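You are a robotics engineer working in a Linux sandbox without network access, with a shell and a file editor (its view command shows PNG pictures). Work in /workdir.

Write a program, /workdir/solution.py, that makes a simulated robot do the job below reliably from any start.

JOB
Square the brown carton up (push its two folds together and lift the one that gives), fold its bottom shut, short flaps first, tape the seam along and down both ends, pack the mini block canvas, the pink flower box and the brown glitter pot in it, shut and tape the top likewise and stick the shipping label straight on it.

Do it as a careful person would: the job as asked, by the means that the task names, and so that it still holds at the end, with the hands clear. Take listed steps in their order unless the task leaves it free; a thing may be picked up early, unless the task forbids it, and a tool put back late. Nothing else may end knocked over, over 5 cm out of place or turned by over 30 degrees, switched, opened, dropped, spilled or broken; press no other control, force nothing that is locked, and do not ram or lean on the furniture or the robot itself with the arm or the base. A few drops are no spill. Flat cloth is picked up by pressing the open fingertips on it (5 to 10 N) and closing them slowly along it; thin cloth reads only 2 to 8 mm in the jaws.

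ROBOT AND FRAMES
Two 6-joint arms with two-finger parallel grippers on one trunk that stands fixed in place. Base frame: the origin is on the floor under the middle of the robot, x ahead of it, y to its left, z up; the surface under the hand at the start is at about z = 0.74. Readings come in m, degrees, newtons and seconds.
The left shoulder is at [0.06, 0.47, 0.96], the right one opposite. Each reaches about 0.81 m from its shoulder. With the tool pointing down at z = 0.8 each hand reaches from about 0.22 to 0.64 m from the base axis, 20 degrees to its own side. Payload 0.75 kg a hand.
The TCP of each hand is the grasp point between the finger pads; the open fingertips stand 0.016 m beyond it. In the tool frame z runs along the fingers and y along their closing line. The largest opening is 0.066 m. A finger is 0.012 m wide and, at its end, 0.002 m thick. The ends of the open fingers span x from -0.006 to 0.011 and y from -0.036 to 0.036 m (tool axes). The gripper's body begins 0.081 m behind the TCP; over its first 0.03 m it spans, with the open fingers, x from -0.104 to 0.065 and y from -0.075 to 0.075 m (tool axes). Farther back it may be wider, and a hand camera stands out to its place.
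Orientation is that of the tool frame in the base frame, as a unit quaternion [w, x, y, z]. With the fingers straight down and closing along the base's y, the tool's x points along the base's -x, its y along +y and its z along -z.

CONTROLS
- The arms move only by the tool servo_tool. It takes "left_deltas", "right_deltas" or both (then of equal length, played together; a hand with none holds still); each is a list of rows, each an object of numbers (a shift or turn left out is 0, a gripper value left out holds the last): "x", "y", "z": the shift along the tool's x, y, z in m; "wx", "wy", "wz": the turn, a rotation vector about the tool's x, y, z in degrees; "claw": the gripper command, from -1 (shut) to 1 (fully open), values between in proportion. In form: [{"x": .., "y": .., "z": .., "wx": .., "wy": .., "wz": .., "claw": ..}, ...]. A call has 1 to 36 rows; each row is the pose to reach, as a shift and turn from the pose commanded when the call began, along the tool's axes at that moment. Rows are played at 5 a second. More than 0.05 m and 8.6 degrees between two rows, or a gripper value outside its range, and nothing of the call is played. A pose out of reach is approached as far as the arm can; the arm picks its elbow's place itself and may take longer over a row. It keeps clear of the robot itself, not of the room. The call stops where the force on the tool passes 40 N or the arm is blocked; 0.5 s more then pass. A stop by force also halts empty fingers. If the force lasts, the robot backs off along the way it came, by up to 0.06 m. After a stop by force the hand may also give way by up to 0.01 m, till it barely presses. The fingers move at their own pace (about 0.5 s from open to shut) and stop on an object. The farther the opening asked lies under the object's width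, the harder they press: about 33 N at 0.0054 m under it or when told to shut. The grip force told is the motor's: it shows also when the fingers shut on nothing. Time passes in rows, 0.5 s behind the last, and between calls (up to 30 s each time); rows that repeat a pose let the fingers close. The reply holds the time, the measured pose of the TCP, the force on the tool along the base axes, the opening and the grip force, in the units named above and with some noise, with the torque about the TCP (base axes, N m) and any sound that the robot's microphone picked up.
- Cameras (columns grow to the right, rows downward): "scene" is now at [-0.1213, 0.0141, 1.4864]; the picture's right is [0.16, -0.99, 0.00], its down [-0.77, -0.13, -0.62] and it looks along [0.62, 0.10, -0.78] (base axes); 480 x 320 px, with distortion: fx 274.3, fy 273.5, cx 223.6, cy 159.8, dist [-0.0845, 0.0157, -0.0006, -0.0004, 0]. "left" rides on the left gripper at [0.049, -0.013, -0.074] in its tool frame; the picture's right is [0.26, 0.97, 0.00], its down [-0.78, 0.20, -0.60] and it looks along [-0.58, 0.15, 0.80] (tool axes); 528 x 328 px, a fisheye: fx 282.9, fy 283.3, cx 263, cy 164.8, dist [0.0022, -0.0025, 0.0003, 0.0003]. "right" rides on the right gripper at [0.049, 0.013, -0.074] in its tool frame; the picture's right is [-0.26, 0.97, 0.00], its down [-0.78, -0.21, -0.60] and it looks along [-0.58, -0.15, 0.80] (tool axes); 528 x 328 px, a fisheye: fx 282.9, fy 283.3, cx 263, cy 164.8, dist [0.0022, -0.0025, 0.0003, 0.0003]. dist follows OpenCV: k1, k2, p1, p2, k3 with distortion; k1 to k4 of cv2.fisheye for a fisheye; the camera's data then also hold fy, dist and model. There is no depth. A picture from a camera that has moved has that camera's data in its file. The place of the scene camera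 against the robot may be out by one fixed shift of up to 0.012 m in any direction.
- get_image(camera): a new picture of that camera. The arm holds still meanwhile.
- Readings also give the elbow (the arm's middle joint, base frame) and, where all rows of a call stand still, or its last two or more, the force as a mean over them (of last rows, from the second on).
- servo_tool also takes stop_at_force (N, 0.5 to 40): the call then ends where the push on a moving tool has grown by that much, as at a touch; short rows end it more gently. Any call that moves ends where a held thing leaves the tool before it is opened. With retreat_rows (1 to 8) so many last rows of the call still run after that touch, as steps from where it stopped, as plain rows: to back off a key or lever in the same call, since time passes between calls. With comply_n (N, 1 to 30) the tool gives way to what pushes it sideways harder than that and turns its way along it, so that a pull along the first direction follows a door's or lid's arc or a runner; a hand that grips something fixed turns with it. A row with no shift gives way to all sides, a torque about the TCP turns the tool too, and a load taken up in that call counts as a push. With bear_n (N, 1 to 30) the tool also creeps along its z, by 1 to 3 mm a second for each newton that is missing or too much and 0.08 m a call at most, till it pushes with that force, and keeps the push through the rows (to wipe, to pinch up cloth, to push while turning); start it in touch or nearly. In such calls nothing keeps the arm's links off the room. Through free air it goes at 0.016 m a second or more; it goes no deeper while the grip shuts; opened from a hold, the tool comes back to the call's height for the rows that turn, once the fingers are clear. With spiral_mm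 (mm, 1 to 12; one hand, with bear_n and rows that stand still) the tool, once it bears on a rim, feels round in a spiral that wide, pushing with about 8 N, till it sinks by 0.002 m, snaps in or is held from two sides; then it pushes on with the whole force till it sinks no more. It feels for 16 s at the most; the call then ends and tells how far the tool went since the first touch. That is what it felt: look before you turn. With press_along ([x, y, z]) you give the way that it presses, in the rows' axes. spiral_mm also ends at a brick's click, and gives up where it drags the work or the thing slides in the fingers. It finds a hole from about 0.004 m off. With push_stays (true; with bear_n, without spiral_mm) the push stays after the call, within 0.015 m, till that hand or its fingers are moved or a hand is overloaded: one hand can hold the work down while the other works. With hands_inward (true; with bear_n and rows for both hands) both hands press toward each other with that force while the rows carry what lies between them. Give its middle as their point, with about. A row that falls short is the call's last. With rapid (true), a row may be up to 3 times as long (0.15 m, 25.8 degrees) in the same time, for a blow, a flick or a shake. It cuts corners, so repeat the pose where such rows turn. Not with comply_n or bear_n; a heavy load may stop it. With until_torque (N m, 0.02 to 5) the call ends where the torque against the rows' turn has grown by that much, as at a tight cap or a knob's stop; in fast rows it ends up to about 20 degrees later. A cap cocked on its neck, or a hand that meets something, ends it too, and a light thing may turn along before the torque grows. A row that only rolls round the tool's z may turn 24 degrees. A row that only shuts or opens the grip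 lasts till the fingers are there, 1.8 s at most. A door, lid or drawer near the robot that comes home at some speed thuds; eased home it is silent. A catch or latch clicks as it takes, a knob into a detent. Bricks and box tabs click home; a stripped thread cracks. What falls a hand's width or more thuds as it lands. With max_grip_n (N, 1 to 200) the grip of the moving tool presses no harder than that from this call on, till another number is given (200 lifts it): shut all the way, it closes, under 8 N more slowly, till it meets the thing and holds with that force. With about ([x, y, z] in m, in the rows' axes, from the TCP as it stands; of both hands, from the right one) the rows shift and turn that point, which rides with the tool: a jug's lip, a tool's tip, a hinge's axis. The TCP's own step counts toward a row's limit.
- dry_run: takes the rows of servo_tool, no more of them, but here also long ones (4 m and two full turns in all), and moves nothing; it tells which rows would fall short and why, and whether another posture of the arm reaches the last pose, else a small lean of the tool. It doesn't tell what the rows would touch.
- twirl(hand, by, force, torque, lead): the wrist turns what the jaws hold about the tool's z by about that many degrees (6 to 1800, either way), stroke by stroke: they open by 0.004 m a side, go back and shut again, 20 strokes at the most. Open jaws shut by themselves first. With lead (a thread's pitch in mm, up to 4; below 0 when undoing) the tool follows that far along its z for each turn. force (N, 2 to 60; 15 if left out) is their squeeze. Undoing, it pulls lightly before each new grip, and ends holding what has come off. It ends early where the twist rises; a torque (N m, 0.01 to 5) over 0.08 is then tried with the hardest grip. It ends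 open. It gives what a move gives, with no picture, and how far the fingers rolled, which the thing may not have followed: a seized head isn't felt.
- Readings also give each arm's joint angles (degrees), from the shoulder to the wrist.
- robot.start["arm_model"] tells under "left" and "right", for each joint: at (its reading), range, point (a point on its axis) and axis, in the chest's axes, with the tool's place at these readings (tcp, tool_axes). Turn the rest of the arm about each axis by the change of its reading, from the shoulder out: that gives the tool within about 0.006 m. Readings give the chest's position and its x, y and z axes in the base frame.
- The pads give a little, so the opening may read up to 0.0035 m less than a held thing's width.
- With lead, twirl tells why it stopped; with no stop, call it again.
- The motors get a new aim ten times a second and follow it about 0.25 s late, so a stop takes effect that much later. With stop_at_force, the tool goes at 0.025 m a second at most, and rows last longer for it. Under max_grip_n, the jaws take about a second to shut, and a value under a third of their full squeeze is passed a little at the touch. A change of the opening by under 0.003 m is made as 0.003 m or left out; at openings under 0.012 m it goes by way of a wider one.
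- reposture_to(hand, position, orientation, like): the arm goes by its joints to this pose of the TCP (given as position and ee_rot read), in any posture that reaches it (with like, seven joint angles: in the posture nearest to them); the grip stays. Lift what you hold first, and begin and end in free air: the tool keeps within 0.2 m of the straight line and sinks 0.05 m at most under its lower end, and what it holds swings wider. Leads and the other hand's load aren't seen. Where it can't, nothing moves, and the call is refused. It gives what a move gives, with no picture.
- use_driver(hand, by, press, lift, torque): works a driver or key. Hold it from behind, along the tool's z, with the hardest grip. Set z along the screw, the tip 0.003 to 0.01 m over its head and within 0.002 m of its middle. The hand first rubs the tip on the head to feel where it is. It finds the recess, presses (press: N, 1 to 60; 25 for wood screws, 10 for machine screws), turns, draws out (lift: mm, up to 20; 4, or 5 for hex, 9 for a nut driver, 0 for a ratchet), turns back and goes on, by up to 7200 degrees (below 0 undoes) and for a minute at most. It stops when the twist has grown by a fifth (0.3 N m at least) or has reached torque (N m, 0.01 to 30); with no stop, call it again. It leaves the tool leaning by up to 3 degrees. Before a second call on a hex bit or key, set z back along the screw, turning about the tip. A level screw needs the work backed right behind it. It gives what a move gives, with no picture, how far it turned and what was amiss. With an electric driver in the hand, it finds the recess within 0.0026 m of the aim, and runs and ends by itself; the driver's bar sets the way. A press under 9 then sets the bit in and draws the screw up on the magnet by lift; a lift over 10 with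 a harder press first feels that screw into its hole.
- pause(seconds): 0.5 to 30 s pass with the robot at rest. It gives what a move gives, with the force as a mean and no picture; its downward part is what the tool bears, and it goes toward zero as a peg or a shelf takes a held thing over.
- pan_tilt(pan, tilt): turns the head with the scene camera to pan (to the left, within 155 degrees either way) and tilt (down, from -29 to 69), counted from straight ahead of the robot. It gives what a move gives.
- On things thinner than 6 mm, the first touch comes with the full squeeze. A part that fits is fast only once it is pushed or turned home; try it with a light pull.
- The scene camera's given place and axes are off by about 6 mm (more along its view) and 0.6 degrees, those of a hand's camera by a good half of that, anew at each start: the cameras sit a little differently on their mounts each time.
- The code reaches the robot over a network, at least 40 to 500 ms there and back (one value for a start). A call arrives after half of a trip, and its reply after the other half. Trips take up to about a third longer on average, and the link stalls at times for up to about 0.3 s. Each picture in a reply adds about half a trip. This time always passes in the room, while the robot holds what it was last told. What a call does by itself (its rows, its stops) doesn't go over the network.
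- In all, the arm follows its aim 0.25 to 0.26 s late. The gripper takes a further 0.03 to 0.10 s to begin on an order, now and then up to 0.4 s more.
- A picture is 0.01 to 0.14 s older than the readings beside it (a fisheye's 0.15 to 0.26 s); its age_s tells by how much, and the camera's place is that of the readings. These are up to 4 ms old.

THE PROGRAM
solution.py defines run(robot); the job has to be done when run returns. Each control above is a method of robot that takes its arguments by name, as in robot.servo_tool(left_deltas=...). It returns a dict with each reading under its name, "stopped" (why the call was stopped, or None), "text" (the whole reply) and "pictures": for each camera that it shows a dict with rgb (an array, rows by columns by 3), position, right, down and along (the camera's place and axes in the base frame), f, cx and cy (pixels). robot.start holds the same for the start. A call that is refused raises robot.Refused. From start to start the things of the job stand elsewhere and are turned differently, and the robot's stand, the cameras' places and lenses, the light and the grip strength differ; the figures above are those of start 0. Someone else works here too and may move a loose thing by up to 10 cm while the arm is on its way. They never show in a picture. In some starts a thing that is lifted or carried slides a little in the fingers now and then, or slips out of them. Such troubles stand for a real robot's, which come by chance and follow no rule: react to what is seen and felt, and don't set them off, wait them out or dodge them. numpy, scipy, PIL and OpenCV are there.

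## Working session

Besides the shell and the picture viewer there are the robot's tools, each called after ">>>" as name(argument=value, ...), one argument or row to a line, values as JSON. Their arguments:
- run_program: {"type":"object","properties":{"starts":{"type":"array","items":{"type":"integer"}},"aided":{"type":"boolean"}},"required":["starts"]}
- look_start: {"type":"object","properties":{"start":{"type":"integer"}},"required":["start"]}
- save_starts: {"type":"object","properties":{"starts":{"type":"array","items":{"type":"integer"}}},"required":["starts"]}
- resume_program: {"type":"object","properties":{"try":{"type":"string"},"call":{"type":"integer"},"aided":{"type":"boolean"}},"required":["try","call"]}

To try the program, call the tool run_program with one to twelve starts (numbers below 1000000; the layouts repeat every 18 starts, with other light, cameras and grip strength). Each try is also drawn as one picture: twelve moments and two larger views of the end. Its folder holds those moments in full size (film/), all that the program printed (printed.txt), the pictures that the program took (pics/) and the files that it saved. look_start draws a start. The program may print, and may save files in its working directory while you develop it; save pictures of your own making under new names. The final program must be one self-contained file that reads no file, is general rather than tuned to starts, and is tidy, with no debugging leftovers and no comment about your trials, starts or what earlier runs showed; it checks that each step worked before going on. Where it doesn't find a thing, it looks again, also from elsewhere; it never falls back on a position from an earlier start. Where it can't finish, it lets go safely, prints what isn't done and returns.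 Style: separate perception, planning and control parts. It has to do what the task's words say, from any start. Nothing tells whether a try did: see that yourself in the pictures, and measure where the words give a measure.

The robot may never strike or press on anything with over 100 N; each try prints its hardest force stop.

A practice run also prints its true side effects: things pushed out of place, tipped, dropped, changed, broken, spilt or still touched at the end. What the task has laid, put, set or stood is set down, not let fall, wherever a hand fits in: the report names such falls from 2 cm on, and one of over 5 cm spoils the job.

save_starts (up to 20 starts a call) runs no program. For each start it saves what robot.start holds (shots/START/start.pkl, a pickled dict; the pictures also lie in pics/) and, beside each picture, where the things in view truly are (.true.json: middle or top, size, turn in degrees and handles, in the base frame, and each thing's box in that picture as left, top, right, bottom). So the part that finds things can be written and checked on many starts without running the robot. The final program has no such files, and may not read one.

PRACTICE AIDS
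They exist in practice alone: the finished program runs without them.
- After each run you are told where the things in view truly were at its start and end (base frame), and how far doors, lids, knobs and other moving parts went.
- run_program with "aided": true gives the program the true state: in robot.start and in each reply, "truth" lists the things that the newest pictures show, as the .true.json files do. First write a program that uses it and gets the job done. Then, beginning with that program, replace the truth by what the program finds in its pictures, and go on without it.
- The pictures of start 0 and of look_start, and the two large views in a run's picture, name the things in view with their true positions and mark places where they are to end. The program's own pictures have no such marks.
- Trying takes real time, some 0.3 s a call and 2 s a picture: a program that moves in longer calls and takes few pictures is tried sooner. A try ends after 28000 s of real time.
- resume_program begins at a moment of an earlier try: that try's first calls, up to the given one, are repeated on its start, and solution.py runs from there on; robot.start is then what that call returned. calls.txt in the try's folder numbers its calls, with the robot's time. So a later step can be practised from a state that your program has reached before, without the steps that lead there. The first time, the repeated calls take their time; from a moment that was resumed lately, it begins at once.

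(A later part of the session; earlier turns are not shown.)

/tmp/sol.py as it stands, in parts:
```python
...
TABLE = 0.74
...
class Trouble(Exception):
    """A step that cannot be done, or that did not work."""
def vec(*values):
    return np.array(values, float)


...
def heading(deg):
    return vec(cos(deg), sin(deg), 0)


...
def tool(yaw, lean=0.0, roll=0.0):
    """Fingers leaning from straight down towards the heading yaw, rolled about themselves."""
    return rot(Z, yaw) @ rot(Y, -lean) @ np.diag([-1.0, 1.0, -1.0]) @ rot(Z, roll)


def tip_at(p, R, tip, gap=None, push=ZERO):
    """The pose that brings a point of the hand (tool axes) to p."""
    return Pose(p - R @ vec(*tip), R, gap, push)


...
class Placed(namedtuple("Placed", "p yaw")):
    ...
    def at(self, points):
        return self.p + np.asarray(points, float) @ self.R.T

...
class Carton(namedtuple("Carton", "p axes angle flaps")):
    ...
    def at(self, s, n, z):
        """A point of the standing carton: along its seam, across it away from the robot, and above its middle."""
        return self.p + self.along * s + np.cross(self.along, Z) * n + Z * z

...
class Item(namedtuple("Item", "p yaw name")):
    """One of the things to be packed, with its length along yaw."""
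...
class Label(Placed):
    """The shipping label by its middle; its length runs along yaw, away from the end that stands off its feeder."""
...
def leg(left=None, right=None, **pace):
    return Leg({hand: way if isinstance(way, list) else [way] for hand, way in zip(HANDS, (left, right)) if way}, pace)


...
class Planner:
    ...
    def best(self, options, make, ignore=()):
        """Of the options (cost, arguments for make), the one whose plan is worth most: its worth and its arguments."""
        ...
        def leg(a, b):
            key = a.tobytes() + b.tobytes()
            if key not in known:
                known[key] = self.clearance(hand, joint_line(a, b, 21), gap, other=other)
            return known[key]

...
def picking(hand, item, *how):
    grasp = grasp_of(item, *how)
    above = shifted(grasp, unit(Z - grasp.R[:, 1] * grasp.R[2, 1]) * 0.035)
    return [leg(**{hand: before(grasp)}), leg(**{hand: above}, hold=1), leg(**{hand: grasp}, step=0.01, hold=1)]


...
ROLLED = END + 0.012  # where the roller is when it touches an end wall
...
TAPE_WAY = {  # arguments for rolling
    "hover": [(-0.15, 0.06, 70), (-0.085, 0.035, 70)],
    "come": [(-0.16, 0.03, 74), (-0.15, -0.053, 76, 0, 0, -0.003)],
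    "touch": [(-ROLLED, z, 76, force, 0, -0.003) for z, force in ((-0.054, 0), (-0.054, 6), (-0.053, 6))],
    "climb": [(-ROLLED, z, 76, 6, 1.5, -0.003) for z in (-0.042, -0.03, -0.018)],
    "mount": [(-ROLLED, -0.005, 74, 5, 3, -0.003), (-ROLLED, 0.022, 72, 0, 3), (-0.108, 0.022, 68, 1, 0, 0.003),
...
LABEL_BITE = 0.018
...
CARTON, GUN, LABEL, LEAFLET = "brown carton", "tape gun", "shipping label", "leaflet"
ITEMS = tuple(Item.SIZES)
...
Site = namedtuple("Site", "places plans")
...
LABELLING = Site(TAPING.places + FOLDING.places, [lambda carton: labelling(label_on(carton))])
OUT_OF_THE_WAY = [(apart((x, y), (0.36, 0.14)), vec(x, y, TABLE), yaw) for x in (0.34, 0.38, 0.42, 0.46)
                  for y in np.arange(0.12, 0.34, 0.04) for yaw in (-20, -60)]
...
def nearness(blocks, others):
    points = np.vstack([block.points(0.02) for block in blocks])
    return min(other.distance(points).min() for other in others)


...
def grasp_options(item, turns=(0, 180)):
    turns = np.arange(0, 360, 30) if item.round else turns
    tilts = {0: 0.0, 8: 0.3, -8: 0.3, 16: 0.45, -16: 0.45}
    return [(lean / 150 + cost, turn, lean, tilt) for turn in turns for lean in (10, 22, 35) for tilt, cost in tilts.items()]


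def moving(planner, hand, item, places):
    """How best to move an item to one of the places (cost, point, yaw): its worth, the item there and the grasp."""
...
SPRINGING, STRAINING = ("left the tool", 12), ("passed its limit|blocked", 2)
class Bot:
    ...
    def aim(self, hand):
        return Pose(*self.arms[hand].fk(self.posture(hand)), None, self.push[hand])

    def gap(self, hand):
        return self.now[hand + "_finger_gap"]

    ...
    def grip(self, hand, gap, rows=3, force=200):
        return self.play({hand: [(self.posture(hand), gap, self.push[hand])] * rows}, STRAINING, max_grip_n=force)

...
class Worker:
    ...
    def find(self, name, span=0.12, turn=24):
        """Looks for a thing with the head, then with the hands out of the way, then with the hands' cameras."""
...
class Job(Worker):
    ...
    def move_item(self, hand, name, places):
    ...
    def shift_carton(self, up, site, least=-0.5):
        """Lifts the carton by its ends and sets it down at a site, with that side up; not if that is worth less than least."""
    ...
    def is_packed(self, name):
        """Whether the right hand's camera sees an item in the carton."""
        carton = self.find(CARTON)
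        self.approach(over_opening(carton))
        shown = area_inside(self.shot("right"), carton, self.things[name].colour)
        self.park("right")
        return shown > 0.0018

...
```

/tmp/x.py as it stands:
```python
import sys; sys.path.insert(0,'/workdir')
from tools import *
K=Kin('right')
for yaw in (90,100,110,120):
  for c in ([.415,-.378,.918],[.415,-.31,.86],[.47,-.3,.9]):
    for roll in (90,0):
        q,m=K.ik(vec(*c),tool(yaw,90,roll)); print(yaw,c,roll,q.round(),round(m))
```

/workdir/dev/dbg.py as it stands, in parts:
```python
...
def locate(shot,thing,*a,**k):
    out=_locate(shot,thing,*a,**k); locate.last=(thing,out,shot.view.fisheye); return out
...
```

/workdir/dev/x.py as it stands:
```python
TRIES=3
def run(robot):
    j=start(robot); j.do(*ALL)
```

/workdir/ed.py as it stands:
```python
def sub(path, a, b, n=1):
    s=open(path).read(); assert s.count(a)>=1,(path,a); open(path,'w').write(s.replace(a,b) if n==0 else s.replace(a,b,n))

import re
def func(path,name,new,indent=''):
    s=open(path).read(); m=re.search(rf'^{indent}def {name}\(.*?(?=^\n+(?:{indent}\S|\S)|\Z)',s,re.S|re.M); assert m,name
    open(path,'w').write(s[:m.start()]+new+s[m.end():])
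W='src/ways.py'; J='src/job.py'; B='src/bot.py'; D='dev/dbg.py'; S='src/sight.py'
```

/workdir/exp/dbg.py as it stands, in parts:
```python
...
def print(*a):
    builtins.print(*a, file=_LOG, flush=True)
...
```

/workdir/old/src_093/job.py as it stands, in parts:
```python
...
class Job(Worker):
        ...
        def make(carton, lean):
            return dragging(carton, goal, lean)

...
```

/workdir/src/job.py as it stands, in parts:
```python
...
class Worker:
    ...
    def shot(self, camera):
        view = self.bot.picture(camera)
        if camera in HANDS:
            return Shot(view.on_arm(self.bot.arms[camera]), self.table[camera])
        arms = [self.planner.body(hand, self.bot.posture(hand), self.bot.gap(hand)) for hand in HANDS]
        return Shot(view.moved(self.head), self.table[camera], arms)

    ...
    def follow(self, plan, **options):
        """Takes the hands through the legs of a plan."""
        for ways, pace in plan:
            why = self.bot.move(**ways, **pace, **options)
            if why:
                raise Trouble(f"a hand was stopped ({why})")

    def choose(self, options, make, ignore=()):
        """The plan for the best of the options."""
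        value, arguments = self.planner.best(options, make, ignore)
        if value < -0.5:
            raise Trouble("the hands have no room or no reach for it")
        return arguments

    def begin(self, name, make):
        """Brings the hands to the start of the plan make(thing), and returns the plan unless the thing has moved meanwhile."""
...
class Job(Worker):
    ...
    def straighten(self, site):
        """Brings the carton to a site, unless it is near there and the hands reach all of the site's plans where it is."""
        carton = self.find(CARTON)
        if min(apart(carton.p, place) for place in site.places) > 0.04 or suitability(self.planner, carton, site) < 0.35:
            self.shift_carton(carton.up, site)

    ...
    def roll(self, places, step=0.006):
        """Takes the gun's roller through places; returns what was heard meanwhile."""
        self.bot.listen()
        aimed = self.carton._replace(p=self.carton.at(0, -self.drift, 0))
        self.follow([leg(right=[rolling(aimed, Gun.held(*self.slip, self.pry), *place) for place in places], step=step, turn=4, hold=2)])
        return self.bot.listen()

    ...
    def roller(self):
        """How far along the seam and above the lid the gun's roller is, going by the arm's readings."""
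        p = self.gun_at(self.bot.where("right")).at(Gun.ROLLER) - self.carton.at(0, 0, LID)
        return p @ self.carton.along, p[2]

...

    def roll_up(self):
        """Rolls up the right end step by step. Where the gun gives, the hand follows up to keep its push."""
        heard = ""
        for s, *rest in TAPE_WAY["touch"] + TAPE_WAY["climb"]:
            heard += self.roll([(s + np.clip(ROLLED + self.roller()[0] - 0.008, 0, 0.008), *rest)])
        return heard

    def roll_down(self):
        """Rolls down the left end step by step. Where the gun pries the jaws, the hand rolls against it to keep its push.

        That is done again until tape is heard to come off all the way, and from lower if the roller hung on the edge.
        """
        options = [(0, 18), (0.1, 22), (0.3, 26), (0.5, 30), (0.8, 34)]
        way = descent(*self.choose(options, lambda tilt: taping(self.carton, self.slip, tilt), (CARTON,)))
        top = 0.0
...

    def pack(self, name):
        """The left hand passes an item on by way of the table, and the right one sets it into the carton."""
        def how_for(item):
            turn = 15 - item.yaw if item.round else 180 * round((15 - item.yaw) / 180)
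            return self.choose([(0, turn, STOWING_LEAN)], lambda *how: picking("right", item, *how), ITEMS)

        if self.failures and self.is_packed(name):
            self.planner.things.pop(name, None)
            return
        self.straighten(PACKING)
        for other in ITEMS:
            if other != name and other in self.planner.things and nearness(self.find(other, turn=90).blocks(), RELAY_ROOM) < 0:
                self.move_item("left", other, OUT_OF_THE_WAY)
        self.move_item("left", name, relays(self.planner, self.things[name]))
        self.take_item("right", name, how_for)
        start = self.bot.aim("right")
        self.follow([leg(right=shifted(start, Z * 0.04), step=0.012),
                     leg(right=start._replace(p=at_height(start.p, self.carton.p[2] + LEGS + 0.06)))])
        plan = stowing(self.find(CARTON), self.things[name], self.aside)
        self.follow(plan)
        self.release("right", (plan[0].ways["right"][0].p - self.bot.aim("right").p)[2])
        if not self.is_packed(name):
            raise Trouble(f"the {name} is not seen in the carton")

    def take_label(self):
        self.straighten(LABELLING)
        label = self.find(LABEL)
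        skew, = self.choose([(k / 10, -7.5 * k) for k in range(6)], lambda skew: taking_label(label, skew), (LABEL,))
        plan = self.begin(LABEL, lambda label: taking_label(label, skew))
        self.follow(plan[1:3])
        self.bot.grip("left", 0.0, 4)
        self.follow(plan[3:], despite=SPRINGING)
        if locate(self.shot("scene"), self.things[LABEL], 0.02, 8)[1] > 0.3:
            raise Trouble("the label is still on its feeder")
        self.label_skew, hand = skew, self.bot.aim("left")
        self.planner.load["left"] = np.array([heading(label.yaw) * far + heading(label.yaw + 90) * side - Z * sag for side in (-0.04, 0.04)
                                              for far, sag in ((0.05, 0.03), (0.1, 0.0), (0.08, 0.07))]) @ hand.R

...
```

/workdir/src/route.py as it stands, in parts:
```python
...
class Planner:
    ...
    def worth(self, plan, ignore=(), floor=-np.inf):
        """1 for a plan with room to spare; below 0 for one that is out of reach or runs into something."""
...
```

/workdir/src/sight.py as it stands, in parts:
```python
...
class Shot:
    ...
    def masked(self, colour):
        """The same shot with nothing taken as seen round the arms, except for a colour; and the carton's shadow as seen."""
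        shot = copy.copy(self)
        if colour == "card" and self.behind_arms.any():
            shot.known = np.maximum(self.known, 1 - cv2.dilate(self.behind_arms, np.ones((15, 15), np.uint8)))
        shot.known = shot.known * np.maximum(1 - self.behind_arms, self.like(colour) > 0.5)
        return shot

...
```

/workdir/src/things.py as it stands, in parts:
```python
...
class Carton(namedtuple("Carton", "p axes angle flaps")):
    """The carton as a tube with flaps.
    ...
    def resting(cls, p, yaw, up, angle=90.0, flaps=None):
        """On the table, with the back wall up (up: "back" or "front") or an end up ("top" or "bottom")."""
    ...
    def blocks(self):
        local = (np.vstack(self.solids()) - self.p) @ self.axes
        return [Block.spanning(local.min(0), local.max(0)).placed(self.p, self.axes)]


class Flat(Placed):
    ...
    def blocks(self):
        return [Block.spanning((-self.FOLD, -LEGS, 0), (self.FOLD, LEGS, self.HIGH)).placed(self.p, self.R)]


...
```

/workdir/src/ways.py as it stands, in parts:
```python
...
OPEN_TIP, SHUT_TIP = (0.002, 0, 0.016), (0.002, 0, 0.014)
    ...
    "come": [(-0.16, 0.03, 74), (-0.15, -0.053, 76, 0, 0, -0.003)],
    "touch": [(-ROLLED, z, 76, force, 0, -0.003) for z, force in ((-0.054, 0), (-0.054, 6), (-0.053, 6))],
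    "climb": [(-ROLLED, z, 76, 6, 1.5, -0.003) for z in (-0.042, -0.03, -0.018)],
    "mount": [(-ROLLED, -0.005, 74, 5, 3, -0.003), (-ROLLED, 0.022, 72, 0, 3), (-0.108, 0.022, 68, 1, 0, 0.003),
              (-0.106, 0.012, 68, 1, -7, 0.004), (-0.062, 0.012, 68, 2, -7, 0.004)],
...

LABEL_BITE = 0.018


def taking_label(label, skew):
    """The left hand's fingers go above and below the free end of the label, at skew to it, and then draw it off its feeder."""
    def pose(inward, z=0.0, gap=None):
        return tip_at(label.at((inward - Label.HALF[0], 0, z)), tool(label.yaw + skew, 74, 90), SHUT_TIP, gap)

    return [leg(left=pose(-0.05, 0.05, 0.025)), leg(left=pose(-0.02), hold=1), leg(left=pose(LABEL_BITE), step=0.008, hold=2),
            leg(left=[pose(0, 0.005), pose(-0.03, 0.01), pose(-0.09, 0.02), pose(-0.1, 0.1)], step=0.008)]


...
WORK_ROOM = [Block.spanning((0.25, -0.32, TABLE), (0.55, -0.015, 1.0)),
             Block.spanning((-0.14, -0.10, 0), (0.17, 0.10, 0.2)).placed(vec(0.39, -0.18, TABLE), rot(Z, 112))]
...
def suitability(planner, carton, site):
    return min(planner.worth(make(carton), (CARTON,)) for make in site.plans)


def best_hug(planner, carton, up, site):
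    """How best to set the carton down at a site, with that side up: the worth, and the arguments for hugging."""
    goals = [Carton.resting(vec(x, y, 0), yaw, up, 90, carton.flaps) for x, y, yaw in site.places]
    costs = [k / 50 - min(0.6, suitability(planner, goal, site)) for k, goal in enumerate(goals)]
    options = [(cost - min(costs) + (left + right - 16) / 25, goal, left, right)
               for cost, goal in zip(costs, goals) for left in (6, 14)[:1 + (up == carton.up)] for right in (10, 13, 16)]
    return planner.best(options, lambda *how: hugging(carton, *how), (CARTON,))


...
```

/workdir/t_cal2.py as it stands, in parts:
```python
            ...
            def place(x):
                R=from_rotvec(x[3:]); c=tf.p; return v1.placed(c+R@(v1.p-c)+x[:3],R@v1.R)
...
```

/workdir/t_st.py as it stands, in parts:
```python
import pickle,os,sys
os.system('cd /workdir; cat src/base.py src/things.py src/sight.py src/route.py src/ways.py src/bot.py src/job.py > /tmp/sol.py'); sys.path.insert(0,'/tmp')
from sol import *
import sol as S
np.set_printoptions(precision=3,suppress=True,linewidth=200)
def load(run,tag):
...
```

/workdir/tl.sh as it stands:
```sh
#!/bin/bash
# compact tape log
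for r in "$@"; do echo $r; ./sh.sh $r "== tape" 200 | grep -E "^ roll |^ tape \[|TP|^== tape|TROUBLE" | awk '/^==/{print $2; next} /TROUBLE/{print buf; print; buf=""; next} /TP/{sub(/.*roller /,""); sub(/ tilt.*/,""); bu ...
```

```bash
cd /workdir && python3 - <<'E'
from ed import *
sub(S,'''except for a colour; and the carton's shadow as seen."""''','''except for a colour; and deep shadows as seen."""''')
sub(S,'''if colour == "card" and self.behind_arms.any():''','''if colour in ("card", "teal") and self.behind_arms.any():''')
sub(W,'''    return min(planner.worth(make(carton), (CARTON,)) for make in site.plans)''','''    return min((planner.worth(make(carton), (CARTON,)) for make in site.plans), default=1.0)''')
sub(W,'''def best_hug(''','''def away_from(item):
    """Places for the upright carton that leave room to take an item, the roomiest first."""
    def room(place):
        return nearness(item.blocks(), Carton.resting(vec(*place[:2], 0), place[2], "top").blocks())

    return Site(sorted(itertools.product((0.385, 0.42), (-0.24, -0.225, -0.21), (85, 98, 111)), key=room, reverse=True)[:9], [])


def best_hug(''')
E
grep -n "def resting" -A8 src/things.py; cat src/route.py | sed -n 60,162p
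```

```text
51:    def resting(cls, p, yaw, up, angle=90.0, flaps=None):
52-        """On the table, with the back wall up (up: "back" or "front") or an end up ("top" or "bottom")."""
53-        flaps = flaps or {(end, kind): (0, 0) for end in (1, -1) for kind in ("short", "long")}
54-        a = heading(yaw)
55-        n = {"back": Z, "front": -Z, "top": np.cross(Z, a), "bottom": np.cross(a, Z)}[up]
56-        down = {"top": -1, "bottom": 1}.get(up)
57-        rise = WIDTH / 2 * sin(angle) + BOARD if down is None else LID if min(flaps[down, "long"]) > 45 else LEGS
58-        return cls(at_height(p, TABLE + rise), np.column_stack([a, n, np.cross(a, n)]), angle, flaps)
59-
    def __init__(self, arms):
        self.arms = arms
        self.load = {hand: np.zeros((0, 3)) for hand in HANDS}
        self.things = {"table": [Block.spanning((0, -2, 0), (2, 2, TABLE))],
                       "platform": [Block.spanning((-1, -2, 0), (0.2, 2, 0.83))]}

    def blocks(self, ignore=()):
        return [block for name, blocks in self.things.items() if name not in ignore for block in blocks]

    def room(self, points, ignore=()):
        return min(block.distance(points).min() for block in self.blocks(ignore))

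    def body(self, hand, q, gap):
        """Points of the hand, its load and the arm, and how thick they are there."""
        p, R, joints, _ = self.arms[hand].chain(q)
        finger = FINGER + Y * gap / 2
        points = p + np.vstack([PALM, finger, finger * (1, -1, 1), self.load[hand]]) @ R.T
        links = np.vstack([np.linspace(joints[3], joints[2], 8), np.linspace(joints[2], joints[1], 8)[1:5]])
        return np.vstack([points, links]), np.r_[np.zeros(len(points)), np.full(len(links), 0.035)]

    def clearance(self, hand, line, gaps, ignore=(), other=None):
        """How near the arm comes to things, and to the other arm if its body is given, along a line of postures."""
        bodies = [self.body(hand, q, gap) for q, gap in zip(line, np.broadcast_to(gaps, len(line)))]
        points, thick = np.vstack([b[0] for b in bodies]), np.concatenate([b[1] for b in bodies])
        least = min((block.distance(points) - thick).min() for block in self.blocks(ignore))
        if other is not None:
            least = min(least, (cdist(points, other[0]) - thick[:, None] - other[1]).min() - 0.012)
        return least

    def track(self, hand, poses, now=None, ignore=None):
        """The better posture for passing through the poses; things are minded, but for the ignored, if any are named."""
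        arm, tracks = self.arms[hand], []
        gap, places, gaps = OPEN, [], []
        for a, b in zip(poses[:1] + poses, poses):
            gap, n = gap if b.gap is None else b.gap, pieces(a, b, 0.02, 5)
            places += [between(a, b, (k + 1) / n) for k in range(n)]
            gaps += [gap] * n
        first = arm.ik(*places[0])
        for q in (first, arm.flipped(first)):
            line, margin = [], 1e3
            for place in places:
                last, q = q, arm.ik(*place, q)
                margin = min(margin, arm.margin(q), 45 - np.abs(q - last).max())
                line.append(q)
            tracks.append(Track(line, margin, 1.0))
        best = max(tracks, key=lambda t: min(t.margin, 12) - 0.03 * abs(t.joints[0][3])
                   - (0 if now is None else 0.01 * np.abs(t.joints[0] - now).max()))
        if ignore is None or best.margin < 0:
            return best
        return best._replace(clearance=self.clearance(hand, best.joints, gaps, ignore))

    def worth(self, plan, ignore=(), floor=-np.inf):
        """1 for a plan with room to spare; below 0 for one that is out of reach or runs into something."""
        value = 1.0
        for hand, poses in joined(plan).items():
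            track = self.track(hand, poses, ignore=ignore)
            value = min(value, (track.margin - 2) / 10, (track.margin - 2) / 3, track.clearance / 0.012)
            if value <= floor:
                break
        return value

    def best(self, options, make, ignore=()):
        """Of the options (cost, arguments for make), the one whose plan is worth most: its worth and its arguments."""
        chosen, top = None, -np.inf
        for cost, *arguments in sorted(options, key=lambda option: option[0]):
            if 1 - cost <= top + 0.05:
                break
            value = self.worth(make(*arguments), ignore, top + cost)
            if value - cost > top:
                chosen, top = (value, arguments), value - cost
        return chosen

    def route(self, hand, start, end, gap, other):
        """Postures to pass on the way between two others, so as to keep off things and off the other arm."""
        arm = self.arms[hand]

        def beside(q):
            p, R = arm.fk(q)
            near = [arm.ik(p + by, R, q) for by in (Z * 0.07, Z * 0.04 - R[:, 2] * 0.08, Z * 0.15, Z * 0.12 - R[:, 2] * 0.12)]
            return [[]] + [[v] for v in near if arm.margin(v) > 3 and np.abs(v - q).max() < 70]

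        def leg(a, b):
            key = a.tobytes() + b.tobytes()
            if key not in known:
                known[key] = self.clearance(hand, joint_line(a, b, 21), gap, other=other)
            return known[key]

        known, chosen, top = {}, None, -np.inf
        home = arm.ik(*HOME[hand][:2])
        high = arm.ik(HOME[hand].p + Z * 0.12, HOME[hand].R)
        wanted = min(0.025, self.clearance(hand, [start, end], gap, other=other) - 0.002)
        for middle, first, last in itertools.product(([], [home], [high]), beside(start), beside(end)):
            stops = [start] + first + middle + last + [end]
            least = np.inf
            for a, b in zip(stops, stops[1:]):
                least = min(least, leg(a, b))
                if least <= top:
                    break
            if least > top:
                chosen, top = stops[1:], least
            if top >= wanted:
                break
        return chosen
```

```bash
cd /workdir && cat > t_free.py <<'E'
from t_st import *
import time
W,pl=load('112_start35','pack_canvas'); c=W[CARTON]
def gw(item): return pl.best(grasp_options(item),lambda *how:picking('left',item,*how),(item.name,))
for name,yaw in ((ITEMS[0],0),(ITEMS[1],15)):
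  for x,y in ((.367,-.027),(.41,-.025),(.30,-.045),(.27,-.02),(.35,-.005),(.42,0.01)):
    it=Item(vec(x,y,TABLE),yaw,name); old=dict(pl.things); pl.things[name]=it.blocks(); t0=time.time()
    v,how=gw(it); o=f'{name[-6:]} {x} {y} near {nearness(it.blocks(),c.blocks())*1e3:.0f} v{v:.1f}'
    if v<0.3:
        h,(goal,*a)=best_hug(pl,c,'top',away_from(it)); pl.things[CARTON]=goal.blocks(); o+=f' hug{h:.1f} {goal.p[:2]} {goal.yaw:.0f} {a}'
    m,(g,*how)=moving(pl,'left',it,OUT_OF_THE_WAY); print(o,f'move{m:.1f}',how,f'{time.time()-t0:.0f}s'); pl.things=old
E
python3 t_free.py
```

```text
canvas 0.367 -0.027 near 11 v-0.3 hug0.8 [ 0.385 -0.225] 85 [6, 10] move0.5 [0, 10, -8] 2s
canvas 0.41 -0.025 near 8 v-0.6 hug0.8 [ 0.385 -0.225] 85 [6, 10] move0.4 [0, 22, 0] 2s
canvas 0.3 -0.045 near 2 v-0.5 hug0.9 [ 0.385 -0.24 ] 85 [14, 10] move0.5 [0, 22, 0] 3s
canvas 0.27 -0.02 near 30 v0.4 move0.4 [180, 10, 16] 2s
canvas 0.35 -0.005 near 35 v0.4 move0.4 [0, 10, -8] 2s
canvas 0.42 0.01 near 43 v0.5 move0.5 [0, 10, -8] 1s
er box 0.367 -0.027 near 12 v-0.2 hug0.9 [ 0.385 -0.24 ] 85 [14, 10] move0.7 [0, 10, -8] 2s
er box 0.41 -0.025 near 9 v-0.6 hug0.9 [ 0.385 -0.24 ] 85 [14, 10] move0.7 [0, 10, -8] 2s
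er box 0.3 -0.045 near 7 v-0.9 hug0.9 [ 0.42 -0.21] 111 [6, 16] move0.7 [0, 10, 0] 2s
er box 0.27 -0.02 near 38 v0.6 move0.6 [180, 10, 16] 2s
er box 0.35 -0.005 near 36 v0.6 move0.6 [180, 22, 8] 2s
er box 0.42 0.01 near 42 v0.7 move0.7 [180, 10, 8] 1s
```

```bash
cd /workdir && python3 - <<'E'
from ed import *
sub(J,'''    def pack(self, name):''','''    def free_item(self, name):
        """If the left hand has no room at an item, moves its nearest neighbour away; and takes it off the carton's place."""
        item, things = self.find(name, turn=90), self.planner.things
        if self.planner.best(grasp_options(item), lambda *how: picking("left", item, *how), (name,))[0] < 0.1:
            neighbours = [other for other in (CARTON, *ITEMS) if other != name and other in things]
            nearest = min(neighbours, key=lambda other: nearness(item.blocks(), things[other]))
            if nearest == CARTON:
                self.shift_carton("top", away_from(item))
            else:
                self.move_item("left", nearest, OUT_OF_THE_WAY)
        if nearness(item.blocks(), WORK_ROOM) < 0:
            self.move_item("left", name, OUT_OF_THE_WAY)

    def pack(self, name):''')
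sub(J,'''        if self.failures and self.is_packed(name):
            self.planner.things.pop(name, None)
            return
''','''        if self.failures:
            if self.is_packed(name):
                self.planner.things.pop(name, None)
                return
            self.free_item(name)
''')
func(W,'taking_label','''def taking_label(label, skew, bite=LABEL_BITES[0]):
    """The left hand's fingers go above and below the free end of the label, at skew to it, and then draw it off its feeder."""
    def pose(inward, z=0.0, gap=None):
        return tip_at(label.at((inward - Label.HALF[0], 0, z)), tool(label.yaw + skew, 74, 90), SHUT_TIP, gap)

    return [leg(left=pose(-0.05, 0.05, 0.025)), leg(left=pose(-0.02), hold=1), leg(left=pose(bite), step=0.008, hold=2),
            leg(left=[pose(0, 0.005), pose(-0.03, 0.01), pose(-0.09, 0.02), pose(-0.1, 0.1)], step=0.008)]
''',0)
sub(W,'LABEL_BITE = 0.018','LABEL_BITES = 0.016, 0.011, 0.006, 0.001')
E
cat ed.py; grep -n "def taking_label" -B4 -A14 src/ways.py; ./tl.sh 112_start27 112_start26 | cut -c1-900
```

```text
def sub(path, a, b, n=1):
    s=open(path).read(); assert s.count(a)>=1,(path,a); open(path,'w').write(s.replace(a,b) if n==0 else s.replace(a,b,n))

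import re
def func(path,name,new,indent=''):
    s=open(path).read(); m=re.search(rf'^{indent}def {name}\(.*?(?=^\n+(?:{indent}\S|\S)|\Z)',s,re.S|re.M); assert m,name
    open(path,'w').write(s[:m.start()]+new+s[m.end():])
W='src/ways.py'; J='src/job.py'; B='src/bot.py'; D='dev/dbg.py'; S='src/sight.py'
344-
345-LABEL_BITE = 0.018
346-
347-
348:def taking_label(label, skew):
349-    """The left hand's fingers go above and below the free end of the label, at skew to it, and then draw it off its feeder."""
350-    def pose(inward, z=0.0, gap=None):
351-        return tip_at(label.at((inward - Label.HALF[0], 0, z)), tool(label.yaw + skew, 74, 90), SHUT_TIP, gap)
352-
353-    return [leg(left=pose(-0.05, 0.05, 0.025)), leg(left=pose(-0.02), hold=1), leg(left=pose(LABEL_BITE), step=0.008, hold=2),
354-            leg(left=[pose(0, 0.005), pose(-0.03, 0.01), pose(-0.09, 0.02), pose(-0.1, 0.1)], step=0.008)]
355-
356-
357-def label_on(carton):
358-    """The label in its place, lengthwise on the near long flap."""
359-    return Label(carton.at(0, -0.03, LID), carton.yaw)
360-
361-
362-def labelling(label, skew=0):
112_start27
tape
|-83 3 36|n7 d5[-72 10 35]|-126 -6 -52|-115 -3 -52|-113 -2 -51|-108 -0 -38 r|-106 -1 -26|-105 -1 -14 r[-122 5 -14]|-59 1 12 rr|n5 d6[-64 6 11]|22 -6 11 rr|n-2 d4[19 -2 10]|91 -3 9 rr|n2 d5[87 -1 9]|143 -6 9 g1p0 r|117 -2 -14 g19p0 r[132 -11 -46]|118 -2 -15 g28p5 r|122 -2 -23 g36p10|125 -4 -30 g38p12|124 -4 -37 g40p13|125 -4 -45 g40p13|125 -4 -51 g41p13 [132 -16 -73]|n-7 d-6[132 -16 -73]|136 10 -49 g41p13|125 6 -19 g41p13 r[131 -5 -40]|125 6 -20 g41p14|125 7 -20 g41p14|125 6 -29 g43p14 r|125 8 -36 g43p14|125 7 -44 g43p14|126 8 -51 g43p15 [130 -5 -70]|118 7 -49 g51p15|116 7 -48 g51p15 S[133 -9 -66]|-119 9 61 
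 [69 65 64 63 64 65 63 63 63 64 64][81 77 51 44 41 41 40 39 39 1 0 0][90 91 69 72 75 70 71 70 43 -2 -2 -2]
tape2
|-85 -1 35|n-1 d-2[-76 0 33]|-128 -2 -52|-114 1 -53|-110 1 -53|-101 2 -40|-98 3 -28 r|-98 3 -15 r[-121 6 -13]|-57 5 9|n8 d2[-70 16 12]|31 -4 6 rrr|n-4 d-1[19 1 10]|97 -2 3 rr|n-2 d-3[84 5 10]|143 2 9 g3p0 r|126 2 -17 g4p0 r[132 -1 -32]|126 2 -17 g4p0|125 1 -18 g8p0|125 2 -27 g9p0|125 2 -36 g9p0 r|126 2 -41 g9p1|126 2 -48 g9p1 Sr[131 -2 -64]|n-4 d-11[131 -2 -64]|137 16 -45 g9p1|125 10 -19 g9p1 Sr[131 4 -34]|125 10 -19 g9p1|126 10 -19 g9p1|126 11 -28 g9p1 r|125 11 -35 g9p1|126 10 -43 g9p1|125 11 -50 g9p1 Sr[133 5 -68]|123 9 -49 g11p1|121 9 -48 g11p1 S[132 4 -62]|-120 15 59 
 [64 63 63 60 62 63 62 61 62 64 63][74 66 55 37 38 35 34 34 33 28 26 24][86 79 55 52 52 52 5 1 2 35 37 35]

TROUBLE n=641 t=1152 the tape is not all on
|-86 -2 34|n-4 d-5[-78 -2 36]|-128 -0 -53|-111 2 -54|-105 2 -53|-101 5 -40|-99 6 -29 r|-99 7 -17 [-121 6 -14]|-60 8 10 rrr|n6 d-3[-63 8 11]|27 2 9 rr|n-1 d-4[25 2 10]|94 3 7 rr|n-0 d-6[89 5 9]|142 4 9 g1p0 r|124 6 -15 g3p0 r[131 2 -22]|125 5 -17 g3p1|125 5 -19 g4p1 r|124 5 -28 g8p1|126 4 -37 g8p2|125 4 -41 g8p2 r|126 4 -50 g8p2 [131 -5 -56]|n-6 d-16[131 -5 -56]|134 20 -49 g4p2|113 19 -16 g12p2 [133 3 -40]|116 19 -22 g25p8 r|120 19 -24 g40p14|124 19 -34 g41p18|124 18 -40 g41p18 r|125 17 -45 g41p18|125 16 -52 g41p18 [131 -3 -61]|123 15 -51 g44p18 Sr, Sr[131 -5 -58]|-119 18 60 S[-97 -6 48]
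 [65 63 63 63 60 62 63 61 62 64 65][67 64 43 39 36 35 32 33 31 27 27 24][84 74 53 51 51 50 5 -1 0 37 35 33]

TROUBLE n=738 t=1308 the tape is not all on
|-85 -1 35|n0 d-0[-78 -0 36]|-128 -5 -54|-113 -2 -54 r|-108 -2 -54|-101 1 -41|-99 0 -28 r|-99 1 -16 r[-121 2 -14]|-58 3 11 rr|n2 d-2[-61 6 11]|27 2 10 rr|n0 d-2[24 3 10]|94 2 7 rr|n0 d-4[88 5 10]|144 2 9 g1p0 r|124 2 -16 g3p0 r[130 -1 -25]|126 3 -18 g3p1|125 3 -18 g3p1|125 2 -26 g3p1|125 1 -34 g3p1|126 1 -43 g3p1 r|125 2 -49 g3p1 [130 -4 -56]|n-4 d-12[130 -4 -56]|136 15 -48 g3p1|112 13 -15 g14p1 r[133 6 -41]|115 14 -19 g24p7|120 14 -23 g35p13|124 14 -32 g40p17|124 14 -38 g41p17 r|125 12 -48 g41p18|125 11 -52 g43p18 Sr[132 -3 -62]|122 10 -50 g44p18 Sr[132 -3 -60]|-120 14 60 S[-77 3 50]
 [65 63 67 64 63 62 63 61 64 64 64][83 67 44 37 35 36 33 32 31 28 25 26][87 85 59 51 47 47 43 43 41 36 35 33]
112_start26
tape
|-84 2 39|n7 d6[-71 8 39]|-131 -9 -53|-120 -5 -52|-119 -5 -52|-114 -3 -41|-108 -1 -28 r|-105 -1 -16 r[-123 0 -14]|-60 -1 12 rr|n2 d4[-58 2 11]|24 -1 11 rr|n-1 d3[23 -4 10]|93 -1 10 rr|n-0 d3[91 -6 9]|143 -4 8 g0p0 r|116 -1 -14 g5p0 [130 -9 -32]|117 -1 -14 g13p6|123 -0 -20 g20p11 r|125 -0 -30 g22p13|124 -1 -35 g25p14 r|125 -2 -43 g27p14|125 -1 -50 g29p15 [130 -14 -60]|n-8 d-9[130 -14 -60]|137 13 -49 g18p15|128 11 -22 g22p15 r[131 -2 -28]|124 10 -17 g22p13|125 10 -22 g23p14|124 10 -35 g29p15 r|125 10 -37 g29p16|125 10 -45 g30p16|125 11 -52 g30p16 [130 -1 -60]|120 10 -51 g39p16|118 10 -49 g40p16|118 10 -47 g40p16 S[133 -5 -59]|-120 11 62 
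 [65 65 63 65 65 65 64 64 63 64 64][66 61 35 33 30 30 29 29 27 -1 -1 -1][92 92 93 71 70 41 -1 0 -1 2 -1 0]

TROUBLE n=321 t=583 the tape is not all on
|-84 2 36|n4 d4[-71 6 36]|-130 -7 -52|-118 -4 -52|-116 -3 -52|-111 -1 -40 r|-103 -1 -28|-104 -1 -15 r[-122 -0 -13]|-59 -1 11 rr|n-1 d-2[-57 -1 11]|24 1 11 rr|n2 d-0[26 1 9]|94 -1 8 rr|n1 d1[91 -4 9]|143 -3 8 g0p0 r|116 1 -11 g1p0 [130 -4 -26]|116 1 -12 g12p6|122 1 -21 g17p12 r|125 1 -28 g18p13|123 -0 -35 g22p14|124 -1 -45 g27p15 r|126 -1 -51 g27p16 [131 -12 -55]|n-8 d-11[131 -12 -55]|137 15 -49 g18p16|127 11 -24 g20p16 r[130 -2 -25]|125 10 -21 g22p15|126 10 -22 g22p15|125 9 -29 g22p15|125 10 -43 g22p15 r|126 10 -43 g22p16|125 9 -50 g23p15 [130 -3 -55]|118 10 -49 g35p15|115 11 -47 g40p15|115 11 -46 g40p15 S[132 -3 -55]|-121 12 61 
 [66 62 63 64 66 64 63 64 65 61 65][65 63 38 33 31 30 29 30 28 0 -1 -1][89 91 96 71 71 72 71 73 67 0 -1 0]
tape2
|-84 1 35|n4 d5[-72 2 32]|-132 -9 -53|-115 -6 -53 r|-115 -6 -53|-107 -5 -43|-102 -4 -29 r|-101 -3 -17 r[-121 -0 -12]|-58 -2 8 rr|n-4 d-3[-56 -3 11]|26 3 8 rr|n1 d-2[25 1 11]|93 2 7 rr|n-3 d-4[93 0 9]|142 2 8 g0p0 r|121 4 -14 g1p0 r[131 -3 -24]|124 4 -19 g1p3 r|126 3 -23 g3p3|125 1 -27 g3p3|125 1 -33 g3p3|126 2 -41 g3p4 r|126 2 -47 g3p4 [130 -6 -51]|n-7 d-15[130 -6 -51]|135 17 -45 g3p4|113 17 -13 g10p4 r[134 7 -37]|119 17 -20 g18p10|122 17 -23 g25p14|126 16 -31 g27p16|124 15 -35 g29p16|124 14 -46 g32p17 r|124 14 -54 g35p18 [132 2 -61]|121 14 -50 g39p18 Sr, Sr[131 -0 -58]|-122 17 60 S[-83 4 54]
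 [68 67 64 64 64 64 62 64 65 62 66][63 61 37 36 33 32 30 32 29 27 26 24][92 87 83 54 51 49 44 43 38 36 32 31]

TROUBLE n=731 t=1318 a hand was stopped (row 18 (left hand): the force on the tool passed its limit at 40 N (the readings are from after the stop)

TROUBLE n=752 t=1360 the shipping label keeps moving

TROUBLE n=771 t=1399 the shipping label keeps movingTraceback (most recent call last):
  File "<stdin>", line 25, in <module>
  File "/workdir/ed.py", line 6, in func
    s=open(path).read(); m=re.search(rf'^{indent}def {name}\(.*?(?=^\n+(?:{indent}\S|\S)|\Z)',s,re.S|re.M); assert m,name
                                                                                                                   ^
AssertionError: taking_label
```

```bash
cd /workdir && python3 - <<'E'
from ed import *
sub(W,'LABEL_BITE = 0.018','LABEL_BITES = 0.016, 0.011, 0.006, 0.001')
sub(W,'def taking_label(label, skew):','def taking_label(label, skew, bite=LABEL_BITES[0]):')
sub(W,'pose(LABEL_BITE)','pose(bite)')
sub(W,'''    "touch": [(-ROLLED, z, 76, force, 0, -0.003) for z, force in ((-0.054, 0), (-0.054, 6), (-0.053, 6))],
    "climb": [(-ROLLED, z, 76, 6, 1.5, -0.003) for z in (-0.042, -0.03, -0.018)],
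''','''    "touch": [(-ROLLED, -0.053, 76, force, 0, -0.003) for force in (0, 6)],
    "begin": [(-ROLLED, z, 76, 7, up, -0.003) for z, up in ((-0.053, 0), (-0.048, 1), (-0.042, 1.5))],
    "climb": [(-ROLLED, z, 76, 6, 1.5, -0.003) for z in (-0.03, -0.018)],
''')
func(J,'roll_up','''    def roll_up(self):
        """Rolls up the right end step by step; over its lowest part again if no tape is heard to come off there.

        Where the gun gives, the hand follows up to keep its push.
        """
        def stepwise(way):
            return "".join(self.roll([(s + np.clip(ROLLED + self.roller()[0] - 0.008, 0, 0.008), *rest)]) for s, *rest in TAPE_WAY[way])

        heard = stepwise("touch") + stepwise("begin")
        for _ in range(2):
            if "rip" not in heard:
                heard += stepwise("begin")
        return heard + stepwise("climb")
''','    ')
func(J,'take_label','''    def grip_label(self, skew):
        """Grips the label's free end; less far in if the jaws have caught the feeder's edge as well."""
        self.follow(self.begin(LABEL, lambda label: taking_label(label, skew))[1:2])
        for bite in LABEL_BITES:
            self.follow(taking_label(self.things[LABEL], skew, bite)[2:3], despite=SPRINGING)
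            self.bot.grip("left", 0.0, 4)
            if self.bot.gap("left") < 0.0022:
                return self.things[LABEL]
            self.bot.grip("left", 0.018)
        raise Trouble("the jaws do not get the label alone")

    def take_label(self):
        self.straighten(LABELLING)
        label = self.find(LABEL)
        skew, = self.choose([(k / 10, -7.5 * k) for k in range(6)], lambda skew: taking_label(label, skew), (LABEL,))
        label = self.grip_label(skew)
        self.follow(taking_label(label, skew)[3:], despite=SPRINGING)
        if locate(self.shot("scene"), label, 0.02, 8)[1] > 0.3:
            raise Trouble("the label is still on its feeder")
        self.label_skew, hand = skew, self.bot.aim("left")
        self.planner.load["left"] = np.array([heading(label.yaw) * far + heading(label.yaw + 90) * side - Z * sag for side in (-0.04, 0.04)
                                              for far, sag in ((0.05, 0.03), (0.1, 0.0), (0.08, 0.07))]) @ hand.R
''','    ')
E
grep -n "free_item" src/job.py; ./mk.sh dev/dbg.py dev/x.py
```

```text
634:    def free_item(self, name):
657:            self.free_item(name)
```

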